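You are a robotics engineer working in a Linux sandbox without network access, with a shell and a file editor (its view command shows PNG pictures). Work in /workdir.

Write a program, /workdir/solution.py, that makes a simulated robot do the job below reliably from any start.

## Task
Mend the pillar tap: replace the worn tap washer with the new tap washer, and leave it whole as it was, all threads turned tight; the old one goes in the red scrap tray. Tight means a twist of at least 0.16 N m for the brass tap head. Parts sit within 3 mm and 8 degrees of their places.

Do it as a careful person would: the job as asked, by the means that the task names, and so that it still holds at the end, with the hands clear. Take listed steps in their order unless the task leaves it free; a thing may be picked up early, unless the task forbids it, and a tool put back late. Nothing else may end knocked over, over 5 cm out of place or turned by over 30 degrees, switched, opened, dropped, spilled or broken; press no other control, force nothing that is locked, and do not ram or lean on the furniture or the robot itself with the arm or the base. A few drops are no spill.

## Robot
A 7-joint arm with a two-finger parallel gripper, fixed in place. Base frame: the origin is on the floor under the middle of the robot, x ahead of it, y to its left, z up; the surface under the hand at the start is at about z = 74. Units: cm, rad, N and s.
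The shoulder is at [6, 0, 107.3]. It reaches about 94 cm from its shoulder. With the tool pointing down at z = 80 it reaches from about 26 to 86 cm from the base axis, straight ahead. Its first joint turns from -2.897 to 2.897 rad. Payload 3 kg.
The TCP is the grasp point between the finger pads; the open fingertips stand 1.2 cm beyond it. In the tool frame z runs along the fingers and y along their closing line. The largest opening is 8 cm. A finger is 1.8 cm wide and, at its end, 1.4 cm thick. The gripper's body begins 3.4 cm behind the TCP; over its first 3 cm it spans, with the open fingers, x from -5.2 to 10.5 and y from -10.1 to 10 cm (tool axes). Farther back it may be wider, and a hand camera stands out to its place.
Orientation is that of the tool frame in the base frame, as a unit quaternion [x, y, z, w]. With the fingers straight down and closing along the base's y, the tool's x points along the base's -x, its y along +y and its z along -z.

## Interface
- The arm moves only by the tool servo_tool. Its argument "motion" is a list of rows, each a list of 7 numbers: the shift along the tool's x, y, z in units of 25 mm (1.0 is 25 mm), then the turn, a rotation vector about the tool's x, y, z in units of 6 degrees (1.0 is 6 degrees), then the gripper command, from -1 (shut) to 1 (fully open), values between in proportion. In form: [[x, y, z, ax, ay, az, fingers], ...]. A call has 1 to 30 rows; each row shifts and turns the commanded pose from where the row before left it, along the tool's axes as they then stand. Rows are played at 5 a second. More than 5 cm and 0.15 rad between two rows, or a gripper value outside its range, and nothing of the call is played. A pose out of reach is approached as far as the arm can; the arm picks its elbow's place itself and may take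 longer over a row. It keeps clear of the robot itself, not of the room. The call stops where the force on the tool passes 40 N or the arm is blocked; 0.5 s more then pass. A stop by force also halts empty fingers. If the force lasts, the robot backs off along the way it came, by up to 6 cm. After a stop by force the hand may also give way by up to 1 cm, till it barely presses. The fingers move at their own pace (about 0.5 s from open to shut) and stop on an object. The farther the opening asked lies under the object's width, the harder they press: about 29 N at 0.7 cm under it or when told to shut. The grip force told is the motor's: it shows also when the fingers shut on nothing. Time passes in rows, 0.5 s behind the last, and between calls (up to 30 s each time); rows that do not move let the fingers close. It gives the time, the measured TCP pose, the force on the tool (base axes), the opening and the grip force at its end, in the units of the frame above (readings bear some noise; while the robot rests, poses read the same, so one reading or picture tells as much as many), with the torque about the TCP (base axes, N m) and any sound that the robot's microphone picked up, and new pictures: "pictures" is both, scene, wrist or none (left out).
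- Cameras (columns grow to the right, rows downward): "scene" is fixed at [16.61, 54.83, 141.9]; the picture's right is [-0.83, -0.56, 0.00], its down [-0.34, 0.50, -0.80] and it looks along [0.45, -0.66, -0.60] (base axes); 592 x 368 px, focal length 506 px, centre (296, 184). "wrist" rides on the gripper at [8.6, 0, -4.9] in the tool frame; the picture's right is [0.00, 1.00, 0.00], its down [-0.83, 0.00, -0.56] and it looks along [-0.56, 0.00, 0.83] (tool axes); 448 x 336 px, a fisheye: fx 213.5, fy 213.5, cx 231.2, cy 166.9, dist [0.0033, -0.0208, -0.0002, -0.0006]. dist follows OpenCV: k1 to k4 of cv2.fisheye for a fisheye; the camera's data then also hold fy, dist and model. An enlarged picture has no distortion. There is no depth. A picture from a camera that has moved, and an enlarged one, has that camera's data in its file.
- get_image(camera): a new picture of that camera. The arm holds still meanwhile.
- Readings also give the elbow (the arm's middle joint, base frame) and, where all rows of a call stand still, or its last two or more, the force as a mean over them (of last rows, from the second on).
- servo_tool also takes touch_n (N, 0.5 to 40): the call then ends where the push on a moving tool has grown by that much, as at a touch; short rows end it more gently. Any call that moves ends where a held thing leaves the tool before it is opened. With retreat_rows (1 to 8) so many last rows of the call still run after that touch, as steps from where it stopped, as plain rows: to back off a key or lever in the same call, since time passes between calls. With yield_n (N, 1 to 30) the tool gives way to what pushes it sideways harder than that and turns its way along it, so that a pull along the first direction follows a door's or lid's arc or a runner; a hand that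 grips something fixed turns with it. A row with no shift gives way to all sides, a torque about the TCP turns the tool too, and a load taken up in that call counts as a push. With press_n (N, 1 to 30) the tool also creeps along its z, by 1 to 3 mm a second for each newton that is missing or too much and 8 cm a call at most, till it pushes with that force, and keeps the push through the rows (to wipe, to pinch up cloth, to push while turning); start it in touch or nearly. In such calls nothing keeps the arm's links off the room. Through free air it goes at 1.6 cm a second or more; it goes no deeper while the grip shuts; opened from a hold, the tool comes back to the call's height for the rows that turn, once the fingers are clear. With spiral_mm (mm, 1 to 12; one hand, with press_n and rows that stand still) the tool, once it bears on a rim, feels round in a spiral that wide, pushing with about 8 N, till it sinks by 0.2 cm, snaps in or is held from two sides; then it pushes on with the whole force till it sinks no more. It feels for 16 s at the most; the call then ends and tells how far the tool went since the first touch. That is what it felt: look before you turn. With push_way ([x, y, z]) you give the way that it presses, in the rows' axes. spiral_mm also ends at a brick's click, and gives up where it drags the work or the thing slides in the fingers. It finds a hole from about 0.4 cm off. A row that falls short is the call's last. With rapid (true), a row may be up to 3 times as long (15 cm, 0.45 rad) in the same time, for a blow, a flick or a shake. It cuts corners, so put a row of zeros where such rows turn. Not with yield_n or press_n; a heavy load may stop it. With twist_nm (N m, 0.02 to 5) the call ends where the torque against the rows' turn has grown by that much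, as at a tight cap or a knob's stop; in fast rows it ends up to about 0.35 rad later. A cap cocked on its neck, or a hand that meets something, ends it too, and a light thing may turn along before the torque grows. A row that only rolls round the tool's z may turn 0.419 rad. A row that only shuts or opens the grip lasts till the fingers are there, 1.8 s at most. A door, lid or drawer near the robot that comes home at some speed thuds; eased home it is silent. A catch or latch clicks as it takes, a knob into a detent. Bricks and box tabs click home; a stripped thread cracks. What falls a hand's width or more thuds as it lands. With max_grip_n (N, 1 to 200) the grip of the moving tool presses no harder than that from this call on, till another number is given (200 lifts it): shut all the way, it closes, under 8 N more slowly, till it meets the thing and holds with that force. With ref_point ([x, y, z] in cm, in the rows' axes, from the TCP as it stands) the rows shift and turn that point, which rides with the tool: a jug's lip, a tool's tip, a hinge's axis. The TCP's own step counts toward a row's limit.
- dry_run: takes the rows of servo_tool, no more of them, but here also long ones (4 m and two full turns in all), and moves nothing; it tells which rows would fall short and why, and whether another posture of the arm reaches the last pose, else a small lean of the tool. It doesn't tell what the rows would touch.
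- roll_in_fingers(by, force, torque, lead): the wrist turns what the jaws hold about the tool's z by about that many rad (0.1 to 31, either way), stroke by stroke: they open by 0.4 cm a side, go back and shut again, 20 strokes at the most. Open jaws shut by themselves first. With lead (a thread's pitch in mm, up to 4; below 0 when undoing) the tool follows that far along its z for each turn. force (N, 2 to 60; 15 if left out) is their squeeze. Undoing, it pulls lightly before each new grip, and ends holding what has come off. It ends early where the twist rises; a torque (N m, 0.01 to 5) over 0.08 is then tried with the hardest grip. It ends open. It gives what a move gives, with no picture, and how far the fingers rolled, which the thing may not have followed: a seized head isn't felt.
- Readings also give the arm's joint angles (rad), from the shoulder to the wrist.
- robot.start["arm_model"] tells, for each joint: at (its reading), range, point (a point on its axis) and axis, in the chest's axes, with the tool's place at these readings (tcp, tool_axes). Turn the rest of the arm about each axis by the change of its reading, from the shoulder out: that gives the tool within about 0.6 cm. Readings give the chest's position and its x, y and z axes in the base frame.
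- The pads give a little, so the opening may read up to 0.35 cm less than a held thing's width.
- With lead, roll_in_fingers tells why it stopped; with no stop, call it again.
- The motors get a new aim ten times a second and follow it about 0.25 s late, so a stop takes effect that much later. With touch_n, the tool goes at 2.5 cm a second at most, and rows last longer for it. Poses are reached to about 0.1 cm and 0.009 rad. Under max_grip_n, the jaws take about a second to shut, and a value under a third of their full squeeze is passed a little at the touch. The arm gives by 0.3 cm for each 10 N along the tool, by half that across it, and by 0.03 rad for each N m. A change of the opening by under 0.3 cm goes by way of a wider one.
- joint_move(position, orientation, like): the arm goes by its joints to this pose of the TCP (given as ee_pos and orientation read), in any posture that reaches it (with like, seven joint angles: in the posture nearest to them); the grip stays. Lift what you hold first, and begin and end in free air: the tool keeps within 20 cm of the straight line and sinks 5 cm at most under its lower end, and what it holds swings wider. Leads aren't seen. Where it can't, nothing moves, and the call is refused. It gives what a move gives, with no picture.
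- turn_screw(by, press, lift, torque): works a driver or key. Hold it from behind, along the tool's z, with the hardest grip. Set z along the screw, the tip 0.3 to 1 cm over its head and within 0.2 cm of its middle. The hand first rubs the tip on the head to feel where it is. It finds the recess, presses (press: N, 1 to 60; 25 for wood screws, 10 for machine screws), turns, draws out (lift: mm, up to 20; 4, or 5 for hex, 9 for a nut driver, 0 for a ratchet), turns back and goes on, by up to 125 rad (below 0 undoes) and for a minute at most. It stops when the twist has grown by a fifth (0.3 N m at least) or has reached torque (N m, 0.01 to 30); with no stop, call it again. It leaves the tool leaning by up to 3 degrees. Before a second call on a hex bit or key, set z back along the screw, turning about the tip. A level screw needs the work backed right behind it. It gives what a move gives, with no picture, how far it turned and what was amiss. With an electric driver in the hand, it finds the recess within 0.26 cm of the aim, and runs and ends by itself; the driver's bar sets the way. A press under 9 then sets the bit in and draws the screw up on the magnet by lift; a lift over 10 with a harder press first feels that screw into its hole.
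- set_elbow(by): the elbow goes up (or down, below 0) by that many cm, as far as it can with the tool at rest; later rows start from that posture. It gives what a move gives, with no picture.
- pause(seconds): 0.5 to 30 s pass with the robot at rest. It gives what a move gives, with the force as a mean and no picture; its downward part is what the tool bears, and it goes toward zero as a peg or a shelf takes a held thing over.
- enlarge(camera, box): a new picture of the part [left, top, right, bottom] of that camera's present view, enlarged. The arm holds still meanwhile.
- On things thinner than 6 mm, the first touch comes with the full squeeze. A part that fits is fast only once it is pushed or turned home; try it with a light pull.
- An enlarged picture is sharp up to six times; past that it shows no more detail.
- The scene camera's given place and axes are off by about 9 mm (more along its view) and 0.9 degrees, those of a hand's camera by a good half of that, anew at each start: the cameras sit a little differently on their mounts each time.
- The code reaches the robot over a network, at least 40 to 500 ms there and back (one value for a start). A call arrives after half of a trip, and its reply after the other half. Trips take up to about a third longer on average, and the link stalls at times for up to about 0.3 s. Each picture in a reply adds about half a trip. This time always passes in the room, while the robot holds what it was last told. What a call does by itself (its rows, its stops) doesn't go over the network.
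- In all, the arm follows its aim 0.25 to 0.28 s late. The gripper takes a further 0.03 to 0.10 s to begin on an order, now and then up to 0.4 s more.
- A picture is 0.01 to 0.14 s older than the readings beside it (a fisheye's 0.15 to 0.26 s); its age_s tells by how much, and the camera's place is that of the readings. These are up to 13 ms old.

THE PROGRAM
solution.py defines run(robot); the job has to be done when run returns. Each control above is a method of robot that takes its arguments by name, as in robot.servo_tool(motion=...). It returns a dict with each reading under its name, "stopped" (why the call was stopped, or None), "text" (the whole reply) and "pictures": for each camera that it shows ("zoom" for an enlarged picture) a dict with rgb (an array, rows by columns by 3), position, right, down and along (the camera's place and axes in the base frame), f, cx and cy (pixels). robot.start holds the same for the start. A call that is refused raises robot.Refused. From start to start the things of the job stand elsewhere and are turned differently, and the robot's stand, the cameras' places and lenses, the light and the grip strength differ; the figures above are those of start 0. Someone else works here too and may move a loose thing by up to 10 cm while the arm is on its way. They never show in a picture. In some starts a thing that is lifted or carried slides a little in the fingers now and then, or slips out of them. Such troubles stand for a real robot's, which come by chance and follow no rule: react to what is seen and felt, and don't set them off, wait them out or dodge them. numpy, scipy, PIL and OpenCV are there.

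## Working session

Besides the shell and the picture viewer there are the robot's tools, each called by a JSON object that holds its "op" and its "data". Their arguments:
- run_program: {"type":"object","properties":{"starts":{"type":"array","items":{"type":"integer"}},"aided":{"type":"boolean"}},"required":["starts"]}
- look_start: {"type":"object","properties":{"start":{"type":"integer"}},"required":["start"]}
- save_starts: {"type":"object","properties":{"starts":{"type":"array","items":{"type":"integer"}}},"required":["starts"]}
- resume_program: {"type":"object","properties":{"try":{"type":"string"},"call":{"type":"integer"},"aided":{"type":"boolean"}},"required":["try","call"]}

Start 0 reads:
t: 0.0
ee_pos: [41.45, -6.66, 109.14]
orientation: [0.0, 1.0, 0.0, 0.0]
force: [0.0, -0.5, -1.1]
wrist_torque: [-0.02, 0.0, 0.0]
width: 7.99
finger_force: 0.0
joint angles: [-0.168, -0.604, -0.016, 2.595, -0.01, 1.15, -0.178]
elbow: [-5.28, 1.81, 138.04]
chest position: [0.02, 0.02, 107.31]
chest axes: [[1.0, 0.0004, 0.0], [-0.0004, 1.0, 0.0], [0.0, 0.0, 1.0]]
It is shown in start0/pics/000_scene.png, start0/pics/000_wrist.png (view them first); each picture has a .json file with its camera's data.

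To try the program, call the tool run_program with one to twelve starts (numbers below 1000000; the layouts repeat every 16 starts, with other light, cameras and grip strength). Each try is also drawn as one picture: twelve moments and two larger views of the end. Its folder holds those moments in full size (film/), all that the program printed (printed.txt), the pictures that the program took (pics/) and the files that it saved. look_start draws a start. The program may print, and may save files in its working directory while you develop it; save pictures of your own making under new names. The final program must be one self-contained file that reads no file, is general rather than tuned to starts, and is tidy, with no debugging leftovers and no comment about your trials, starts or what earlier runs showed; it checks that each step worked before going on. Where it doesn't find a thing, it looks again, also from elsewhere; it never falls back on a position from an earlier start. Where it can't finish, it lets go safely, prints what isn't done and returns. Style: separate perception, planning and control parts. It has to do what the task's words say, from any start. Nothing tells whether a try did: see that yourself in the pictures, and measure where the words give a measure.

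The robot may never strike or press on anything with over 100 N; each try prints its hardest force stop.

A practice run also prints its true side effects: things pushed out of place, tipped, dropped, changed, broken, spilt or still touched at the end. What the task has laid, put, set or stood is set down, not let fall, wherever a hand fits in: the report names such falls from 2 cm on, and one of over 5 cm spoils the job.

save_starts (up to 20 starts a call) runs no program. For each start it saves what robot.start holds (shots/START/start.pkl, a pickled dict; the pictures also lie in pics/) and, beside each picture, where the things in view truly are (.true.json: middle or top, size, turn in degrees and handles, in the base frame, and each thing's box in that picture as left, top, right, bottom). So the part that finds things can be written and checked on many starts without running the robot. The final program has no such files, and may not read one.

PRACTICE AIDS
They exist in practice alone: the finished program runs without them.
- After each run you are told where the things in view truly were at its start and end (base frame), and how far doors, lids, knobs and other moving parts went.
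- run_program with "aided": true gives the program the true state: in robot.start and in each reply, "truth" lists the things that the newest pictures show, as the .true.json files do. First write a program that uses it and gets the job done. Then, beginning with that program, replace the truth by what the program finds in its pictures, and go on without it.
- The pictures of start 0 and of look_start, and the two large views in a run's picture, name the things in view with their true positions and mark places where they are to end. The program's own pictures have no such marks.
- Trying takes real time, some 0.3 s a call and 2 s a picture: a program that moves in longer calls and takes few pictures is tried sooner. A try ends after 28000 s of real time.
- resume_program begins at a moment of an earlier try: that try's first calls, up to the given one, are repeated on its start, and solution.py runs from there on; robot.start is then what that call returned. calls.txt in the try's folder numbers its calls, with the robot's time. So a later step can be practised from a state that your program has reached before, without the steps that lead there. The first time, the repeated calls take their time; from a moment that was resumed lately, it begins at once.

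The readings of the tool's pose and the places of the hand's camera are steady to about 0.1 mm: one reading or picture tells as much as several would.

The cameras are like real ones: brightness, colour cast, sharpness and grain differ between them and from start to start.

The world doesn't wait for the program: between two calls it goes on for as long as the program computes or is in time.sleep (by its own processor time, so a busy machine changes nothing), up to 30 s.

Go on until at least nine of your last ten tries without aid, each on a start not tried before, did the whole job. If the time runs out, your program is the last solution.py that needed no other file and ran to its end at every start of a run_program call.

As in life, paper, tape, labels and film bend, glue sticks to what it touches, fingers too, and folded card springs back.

```bash
cd /workdir; ls -laR . | head -50; cat start0/pics/*.json; nproc; free -g; python3 -V
```

```text
.:
total 16
drwxr-xr-x  4 agent agent 4096 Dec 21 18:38 .
drwxr-xr-x 22 root  root  4096 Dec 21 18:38 ..
drwxr-xr-x  2 agent agent 4096 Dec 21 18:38 pics
drwxr-xr-x  3 agent agent 4096 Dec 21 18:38 start0

./pics:
total 8
drwxr-xr-x 2 agent agent 4096 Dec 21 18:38 .
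drwxr-xr-x 4 agent agent 4096 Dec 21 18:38 ..

./start0:
total 12
drwxr-xr-x 3 agent agent 4096 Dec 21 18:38 .
drwxr-xr-x 4 agent agent 4096 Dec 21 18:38 ..
drwxr-xr-x 2 agent agent 4096 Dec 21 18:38 pics

./start0/pics:
total 484
drwxr-xr-x 2 agent agent   4096 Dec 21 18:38 .
drwxr-xr-x 3 agent agent   4096 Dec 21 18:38 ..
-rw-r--r-- 1 agent agent    195 Jan  1  1970 000_scene.json
-rw-r--r-- 1 agent agent 291751 Jan  1  1970 000_scene.png
-rw-r--r-- 1 agent agent    265 Jan  1  1970 000_wrist.json
-rw-r--r-- 1 agent agent 181395 Jan  1  1970 000_wrist.png
{"position": [16.61, 54.83, 141.9], "right": [-0.8278, -0.5611, 0.0], "down": [-0.3365, 0.4964, -0.8002], "along": [0.449, -0.6624, -0.5997], "f": 505.5, "cx": 296.0, "cy": 184.0, "age_s": 0.029}{"position": [32.84, -6.62, 114.09], "right": [-0.0017, 1.0, 0.0], "down": [0.8278, 0.0014, 0.561], "along": [0.561, 0.001, -0.8278], "f": 213.5, "cx": 231.2, "cy": 166.9, "fy": 213.5, "dist": [0.0033, -0.0208, -0.0002, -0.0006], "model": "fisheye", "age_s": 0.171}2
               total        used        free      shared  buff/cache   available
Mem:               3           0           3           0           0           3
Swap:              0           0           0
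Python 3.13.15
```

View /workdir/start0/pics/000_scene.png

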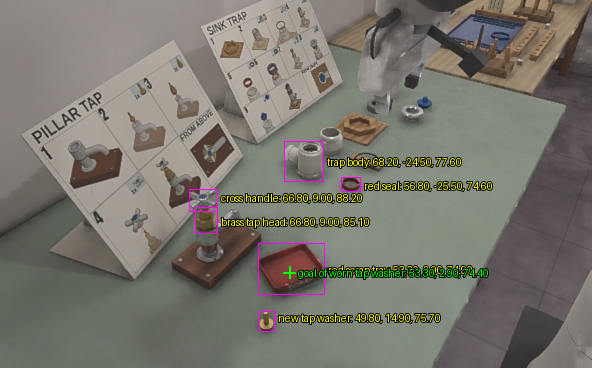

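View /workdir/start0/pics/000_wrist.png

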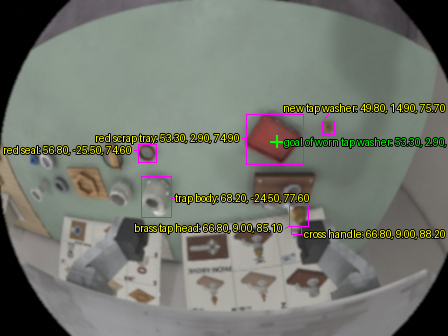

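{"op": "save_starts", "data": {"starts": [0,1,2,3,4,5,6,7,8,9,10,11,12,13,14,15]}}

```text
shots/0: start.pkl, pics/000_scene.true.json, pics/000_wrist.true.json
shots/1: start.pkl, pics/000_scene.true.json, pics/000_wrist.true.json
shots/2: start.pkl, pics/000_scene.true.json, pics/000_wrist.true.json
shots/3: start.pkl, pics/000_scene.true.json, pics/000_wrist.true.json
shots/4: start.pkl, pics/000_scene.true.json, pics/000_wrist.true.json
shots/5: start.pkl, pics/000_scene.true.json, pics/000_wrist.true.json
shots/6: start.pkl, pics/000_scene.true.json, pics/000_wrist.true.json
shots/7: start.pkl, pics/000_scene.true.json, pics/000_wrist.true.json
shots/8: start.pkl, pics/000_scene.true.json, pics/000_wrist.true.json
shots/9: start.pkl, pics/000_scene.true.json, pics/000_wrist.true.json
shots/10: start.pkl, pics/000_scene.true.json, pics/000_wrist.true.json
shots/11: start.pkl, pics/000_scene.true.json, pics/000_wrist.true.json
shots/12: start.pkl, pics/000_scene.true.json, pics/000_wrist.true.json
shots/13: start.pkl, pics/000_scene.true.json, pics/000_wrist.true.json
shots/14: start.pkl, pics/000_scene.true.json, pics/000_wrist.true.json
shots/15: start.pkl, pics/000_scene.true.json, pics/000_wrist.true.json
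```

```bash
cd /workdir; cat > solution.py <<'EOF'
import numpy as np
def run(robot):
    print({k:(v if k not in('pictures',) else list(v)) for k,v in robot.start.items()})
    print([a for a in dir(robot) if not a.startswith('_')])
    for box in ([20,70,250,290],[30,110,140,210],[100,70,210,170],[70,180,180,280],[160,120,250,210],[160,180,280,300],[180,180,240,240],[245,300,290,340],[250,235,330,300]):
        r=robot.enlarge(camera='scene',box=box)
        print(r['text']); print({k:(v.shape if k=='rgb' else v) for k,v in r['pictures']['zoom'].items()})
    r=robot.enlarge(camera='wrist',box=[170,220,350,320])
    print(r['text']); print({k:(v.shape if k=='rgb' else v) for k,v in r['pictures']['zoom'].items()})
EOF
```

```text
(no output)
```

{"op": "run_program", "data": {"starts": [0], "aided": true}}

```text
start 0: the program ran to its end; ended at 2 s after 10 calls; force stops 0; side effects: none; picture: runs/002_start0/film.png
truly, at the start (base frame, cm): new tap washer middle [49.8, 14.9, 75.7], turned 68.0 degrees; brass tap head middle [66.8, 9.0, 85.1], turned -90.0 degrees; cross handle middle [66.8, 9.0, 88.2], turned -90.0 degrees; scrap tray top [53.3, 2.9, 74.4], turned -118.0 degrees; red scrap tray middle [53.3, 2.9, 74.9], turned -118.0 degrees; red seal middle [56.8, -25.5, 74.6], turned -90.0 degrees; trap body middle [68.2, -24.5, 77.6], turned 0.0 degrees
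truly, at the end (base frame, cm): new tap washer middle [49.8, 14.9, 75.7], turned 68.0 degrees; brass tap head middle [66.8, 9.0, 85.1], turned -90.0 degrees; cross handle middle [66.8, 9.0, 88.2], turned -90.0 degrees; scrap tray top [53.3, 2.9, 74.4], turned -118.0 degrees; red scrap tray middle [53.3, 2.9, 74.9], turned -118.0 degrees; red seal middle [56.8, -25.5, 74.6], turned -90.0 degrees; trap body middle [68.2, -24.5, 77.6], turned 0.0 degrees
860.4, 'cx': 1072.5, 'cy': 272.3, 'age_s': 0.036, 'rgb': (368, 592, 3)}
3.68 times; it has an f, cx and cy of its own
{'position': array([ 16.61,  54.83, 141.9 ]), 'right': array([-0.8278, -0.5611,  0.    ]), 'down': array([-0.3365,  0.4964, -0.8002]), 'along': array([ 0.449 , -0.6624, -0.5997]), 'f': 1860.4, 'cx': 814.9, 'cy': 419.5, 'age_s': 0.019, 'rgb': (368, 592, 3)}
3.68 times; it has an f, cx and cy of its own
{'position': array([ 16.61,  54.83, 141.9 ]), 'right': array([-0.8278, -0.5611,  0.    ]), 'down': array([-0.3365,  0.4964, -0.8002]), 'along': array([ 0.449 , -0.6624, -0.5997]), 'f': 1860.4, 'cx': 925.3, 'cy': 14.7, 'age_s': 0.036, 'rgb': (368, 592, 3)}
4.09 times; it has an f, cx and cy of its own
{'position': array([ 16.61,  54.83, 141.9 ]), 'right': array([-0.8278, -0.5611,  0.    ]), 'down': array([-0.3365,  0.4964, -0.8002]), 'along': array([ 0.449 , -0.6624, -0.5997]), 'f': 2067.1, 'cx': 668.1, 'cy': 261.7, 'age_s': 0.03, 'rgb': (368, 592, 3)}
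3.07 times; it has an f, cx and cy of its own
{'position': array([ 16.61,  54.83, 141.9 ]), 'right': array([-0.8278, -0.5611,  0.    ]), 'down': array([-0.3365,  0.4964, -0.8002]), 'along': array([ 0.449 , -0.6624, -0.5997]), 'f': 1550.3, 'cx': 529.1, 'cy': 12.3, 'age_s': 0.013, 'rgb': (368, 592, 3)}
6.13 times; it has an f, cx and cy of its own
{'position': array([ 16.61,  54.83, 141.9 ]), 'right': array([-0.8278, -0.5611,  0.    ]), 'down': array([-0.3365,  0.4964, -0.8002]), 'along': array([ 0.449 , -0.6624, -0.5997]), 'f': 3100.6, 'cx': 823.5, 'cy': 24.5, 'age_s': 0.017, 'rgb': (368, 592, 3)}
9.20 times; it has an f, cx and cy of its own
{'position': array([ 16.61,  54.83, 141.9 ]), 'right': array([-0.8278, -0.5611,  0.    ]), 'down': array([-0.3365,  0.4964, -0.8002]), 'along': array([ 0.449 , -0.6624, -0.5997]), 'f': 4650.9, 'cx': 558.2, 'cy': -1067.2, 'age_s': 0.033, 'rgb': (368, 592, 3)}
5.66 times; it has an f, cx and cy of its own
{'position': array([ 16.61,  54.83, 141.9 ]), 'right': array([-0.8278, -0.5611,  0.    ]), 'down': array([-0.3365,  0.4964, -0.8002]), 'along': array([ 0.449 , -0.6624, -0.5997]), 'f': 2862.1, 'cx': 330.0, 'cy': -288.7, 'age_s': 0.017, 'rgb': (368, 592, 3)}
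1.80 times; it has an f, cx and cy of its own
{'position': array([ 32.83,  -6.63, 114.09]), 'right': array([-0.0013,  1.    ,  0.    ]), 'down': array([0.8278, 0.001 , 0.561 ]), 'along': array([ 5.610e-01,  8.000e-04, -8.278e-01]), 'f': 383.5, 'cx': 139.7, 'cy': -23.7, 'age_s': 0.196, 'rgb': (448, 448, 3)}
```

```bash
cd /workdir; ls -R runs | head -60; head -c 5000 runs/002_start0/printed.txt; cat runs/002_start0/calls.txt; cat shots/0/pics/000_scene.true.json
```

```text
runs:
002_start0

runs/002_start0:
calls.txt
film
film.png
pics
printed.txt
solution.py

runs/002_start0/film:
00_0s.png
01_0s.png
02_0s.png
03_0s.png
04_0s.png
05_0s.png
06_2s.png
07_2s.png
08_2s.png
09_2s.png
10_2s.png
11_2s.png

runs/002_start0/pics:
000_scene.json
000_scene.png
000_wrist.json
000_wrist.png
001_zoom.json
001_zoom.png
002_zoom.json
002_zoom.png
003_zoom.json
003_zoom.png
004_zoom.json
004_zoom.png
005_zoom.json
005_zoom.png
006_zoom.json
006_zoom.png
007_zoom.json
007_zoom.png
008_zoom.json
008_zoom.png
009_zoom.json
009_zoom.png
010_zoom.json
010_zoom.png
{'stopped': None, 'text': 't: 0.0\nee_pos: [41.45, -6.66, 109.14]\norientation: [0.0, 1.0, 0.0, 0.0]\nforce: [0.0, -0.5, -1.1]\nwrist_torque: [-0.02, 0.0, 0.0]\nwidth: 7.99\nfinger_force: 0.0\njoint angles: [-0.168, -0.604, -0.016, 2.595, -0.01, 1.15, -0.178]\nelbow: [-5.28, 1.81, 138.04]\nchest position: [0.02, 0.02, 107.31]\nchest axes: [[1.0, 0.0004, 0.0], [-0.0004, 1.0, 0.0], [0.0, 0.0, 1.0]]', 't': 0.0, 'ee_pos': [41.45, -6.66, 109.14], 'orientation': [0.0, 1.0, 0.0, 0.0], 'force': [0.0, -0.5, -1.1], 'wrist_torque': [-0.02, 0.0, 0.0], 'width': 7.99, 'finger_force': 0.0, 'joint angles': [-0.168, -0.604, -0.016, 2.595, -0.01, 1.15, -0.178], 'elbow': [-5.28, 1.81, 138.04], 'chest position': [0.02, 0.02, 107.31], 'chest axes': [[1.0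, 0.0004, 0.0], [-0.0004, 1.0, 0.0], [0.0, 0.0, 1.0]], 'truth': [{'name': 'new tap washer', 'centre': [49.8, 14.9, 75.7], 'size': [2.3, 2.3, 3.4], 'yaw': 68.0, 'tilt': 0, 'foot_top_z': [74.0, 77.4]}, {'name': 'brass tap head', 'centre': [66.8, 9.0, 85.1], 'size': [3.8, 3.8, 6.2], 'yaw': -90.0, 'tilt': 0, 'foot_top_z': [82.0, 88.2]}, {'name': 'cross handle', 'centre': [66.8, 9.0, 88.2], 'size': [5.6, 5.6, 1.9], 'yaw': -90.0, 'tilt': 0, 'foot_top_z': [87.2, 89.1]}, {'name': 'scrap tray', 'top': [53.3, 2.9, 74.4], 'size': [9.4, 7.4], 'yaw': -118.0}, {'name': 'red scrap tray', 'centre': [53.3, 2.9, 74.9], 'size': [10.0, 8.0, 1.8], 'yaw': -118.0, 'tilt': 0, 'foot_top_z': [74.0, 75.8]}, {'name': 'red seal', 'centre': [56.8, -25.5, 74.6], 'size': [4.0, 4.0, 1.1], 'yaw': -90.0, 'tilt': 0, 'foot_top_z': [74.0, 75.1]}, {'name': 'trap body', 'centre': [68.2, -24.5, 77.6], 'size': [8.8, 6.0, 7.2], 'yaw': 0.0, 'tilt': 0, 'foot_top_z': [74.0, 81.2]}], 'pictures': ['scene', 'wrist'], 'arm_model': {'at': [-0.16825, -0.60336, -0.01641, 2.59513, -0.01012, 1.15017, -0.17785], 'range': [[-2.86234, 2.86234], [-1.72788, 1.72788], [-2.86234, 2.86234], [0.10472, 3.03687], [-2.86234, 2.86234], [-0.57596, 3.12414], [-3.64774, 2.07694]], 'point': [[6.0, 0.0, 0.0], [6.0, 0.0, 0.0], [-11.68, 3.0, 26.02], [-5.01, 1.73, 30.7], [32.8, -5.14, 22.54], [32.8, -5.14, 22.54], [41.45, -6.69, 11.84]], 'axis': [[0.0, 0.0, 1.0], [0.1675, 0.9859, 0.0], [-0.5595, 0.095, 0.8234], [0.1807, 0.9835, 0.0093], [0.8984, -0.1612, -0.4085], [0.1766, 0.9843, 0.0], [-0.0002, 0.0001, -1.0]], 'slides': [False, False, False, False, False, False, False], 'tcp': [41.45, -6.69, 1.84], 'tool_axes': [[-1.0, -0.0002, 0.0002], [-0.0002, 1.0, 0.0001], [-0.0002, 0.0001, -1.0]]}}
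['Refused', 'start']
1.67 times; it has an f, cx and cy of its own
{'position': array([ 16.61,  54.83, 141.9 ]), 'right': array([-0.8278, -0.5611,  0.    ]), 'down': array([-0.3365,  0.4964, -0.8002]), 'along': array([ 0.449 , -0.6624, -0.5997]), 'f': 845.6, 'cx': 495.1, 'cy': 190.7, 'age_s': 0.042, 'rgb': (368, 592, 3)}
3.68 times; it has an f, cx and cy of its own
{'position': array([ 16.61,  54.83, 141.9 ]), 'right': array([-0.8278, -0.5611,  0.    ]), 'down': array([-0.3365,  0.4964, -0.8002]), 'along': array([ 0.449 , -0.6624, -0.5997]), 'f': 1860.4, 'cx': 1072.5, 'cy': 272.3, 'age_s': 0.036, 'rgb': (368, 592, 3)}
3.68 times; it has an f, cx and cy of its own
{'position': array([ 16.61,  54.83, 141.9 ]), 'right': array([-0.8278, -0.5611,  0.    ]), 'down': array([-0.3365,  0.4964, -0.8002]), 'along': array([ 0.449 , -0.6624, -0.5997]), 'f': 1860.4, 'cx': 814.9, 'cy': 419.5, 'age_s': 0.019, 'rgb': (368, 592, 3)}
3.68 times; it has an f, cx and cy of its own
{'position': array([ 16.61,  54.83, 141.9 ]), 'right': array([-0.8278, -0.5611,  0.    ]), 'down': array([-0.3365,  0.4964, -0.8002]), 'along': array([ 0.449 , -0.6624, -0.5997]), 'f': 1860.4, 'cx': 925.3, 'cy': 14.7, 'age_s': 0.036, 'rgb': (368, 592, 3)}
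4.09 times; it has an f, cx and cy of its own
{'position': array([ 16.61,  54.83, 141.9 ]), 'right': array([-0.8278, -0.5611,  0.    ]), 'down': array([-0.3365,  0.4964, -0.8002]), 'along': array([ 0.449 , -0.6624, -0.5997]), 'f': 2067.1, 'cx': 668.1, 'cy': 261.7, 'age_s': 0.03, 'rgb': (368, 592, 3)}
3.07 times; it has an f, cx and cy of its own
{'position': array([ 16.61,  54.83, 141.9 ]), 'right': array([-0.8278, -0.5611,  0.    ]), 'down': array([-0.3365,  0.4964, -0.8002]), 'along': array([ 0.449 , -0.6624, -0.5997]), 'f': 1550.3, 'cx': 529.1, 'cy': 12.3, 'age_s': 0.013, 'rgb': (368, 592, 3)}
6.13 times; it has an f, cx and cy of its own
{'position': array([ 16.61,  54.83, 141.9 ]), 'right': array([-0.8278, -0.5611,  0.    ]), 'down': array([-0.3365,  0.4964, -0.8002]), 'along': array([ 0.449 , -0.6624, -0.5997]), 'f': 3100.6, 'cx': 823.5, 'cy': 24.5, 'age_s': 0.017, 'rgb': (368, 592, 3)}
9.20 times; it has an f, cx and cy of its own
{'position': array([ 16.61,  54.83, 141.9 ]), 'right': array([-0.8278, -0.5611,  0.    ]), 'down': array([-0.3365,  0.4964, -0.8002]), 'along': array([ 0.449 , -0.6624, -0.5997]), 'f': 4650.9, 'cx': 558.2, 'cy': -1067.2, 'age_s': 0.033, 'rgb': (368, 592, 3)}
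5.66 times; it has an f, cx and cy of its own
{'position': array([ 16.1 0.1 s enlarge
2 0.2 s enlarge
3 0.4 s enlarge
4 0.5 s enlarge
5 0.7 s enlarge
6 0.8 s enlarge
7 1.0 s enlarge
8 1.2 s enlarge
9 1.3 s enlarge
10 1.5 s enlarge
{"time_s": 0.0, "things": [{"name": "new tap washer", "centre": [49.8, 14.9, 75.7], "size": [2.3, 2.3, 3.4], "yaw": 68.0, "tilt": 0, "foot_top_z": [74.0, 77.4], "box": [259, 311, 274, 331]}, {"name": "brass tap head", "centre": [66.8, 9.0, 85.1], "size": [3.8, 3.8, 6.2], "yaw": -90.0, "tilt": 0, "foot_top_z": [82.0, 88.2], "box": [195, 207, 217, 233]}, {"name": "cross handle", "centre": [66.8, 9.0, 88.2], "size": [5.6, 5.6, 1.9], "yaw": -90.0, "tilt": 0, "foot_top_z": [87.2, 89.1], "box": [189, 189, 217, 211]}, {"name": "scrap tray", "top": [53.3, 2.9, 74.4], "size": [9.4, 7.4], "yaw": -118.0}, {"name": "red scrap tray", "centre": [53.3, 2.9, 74.9], "size": [10.0, 8.0, 1.8], "yaw": -118.0, "tilt": 0, "foot_top_z": [74.0, 75.8], "box": [258, 243, 324, 294]}, {"name": "red seal", "centre": [56.8, -25.5, 74.6], "size": [4.0, 4.0, 1.1], "yaw": -90.0, "tilt": 0, "foot_top_z": [74.0, 75.1], "box": [341, 177, 360, 191]}, {"name": "trap body", "centre": [68.2, -24.5, 77.6], "size": [8.8, 6.0, 7.2], "yaw": 0.0, "tilt": 0, "foot_top_z": [74.0, 81.2], "box": [284, 141, 323, 181]}]}
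```

View /workdir/runs/002_start0/pics/001_zoom.png

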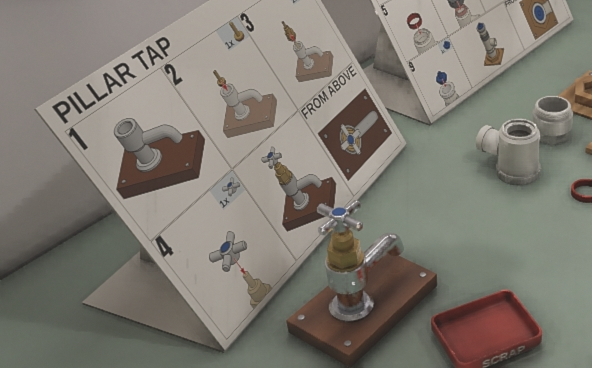

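```bash
cd /workdir; mkdir -p tmp; cat > mont.py <<'EOF'
import sys
from PIL import Image, ImageDraw
def mont(files,out,cols=3,w=None,label=True):
    ims=[Image.open(f).convert('RGB') for f in files]
    if w: ims=[i.resize((w,int(i.height*w/i.width)),Image.LANCZOS) for i in ims]
    W=max(i.width for i in ims);H=max(i.height for i in ims)
    rows=(len(ims)+cols-1)//cols
    M=Image.new('RGB',(W*cols,H*rows))
    for k,i in enumerate(ims):
        if label:
            d=ImageDraw.Draw(i); d.text((3,3),'/'.join(files[k].split('/')[-3:]).replace('/pics',''),fill=(255,255,0))
        M.paste(i,((k%cols)*W,(k//cols)*H))
    M.save(out)
if __name__=='__main__':
    mont(sys.argv[4:],sys.argv[1],int(sys.argv[2]),int(sys.argv[3]) or None)
EOF
python3 mont.py tmp/m.png 3 0 runs/002_start0/pics/0{02,03,04,05,06,07,08,09,10}_zoom.png
python3 mont.py tmp/m2.png 4 480 $(for i in $(seq 0 15); do echo shots/$i/pics/000_scene.png; done)
python3 mont.py tmp/m3.png 4 448 $(for i in $(seq 0 15); do echo shots/$i/pics/000_wrist.png; done)
```

```text
(no output)
```

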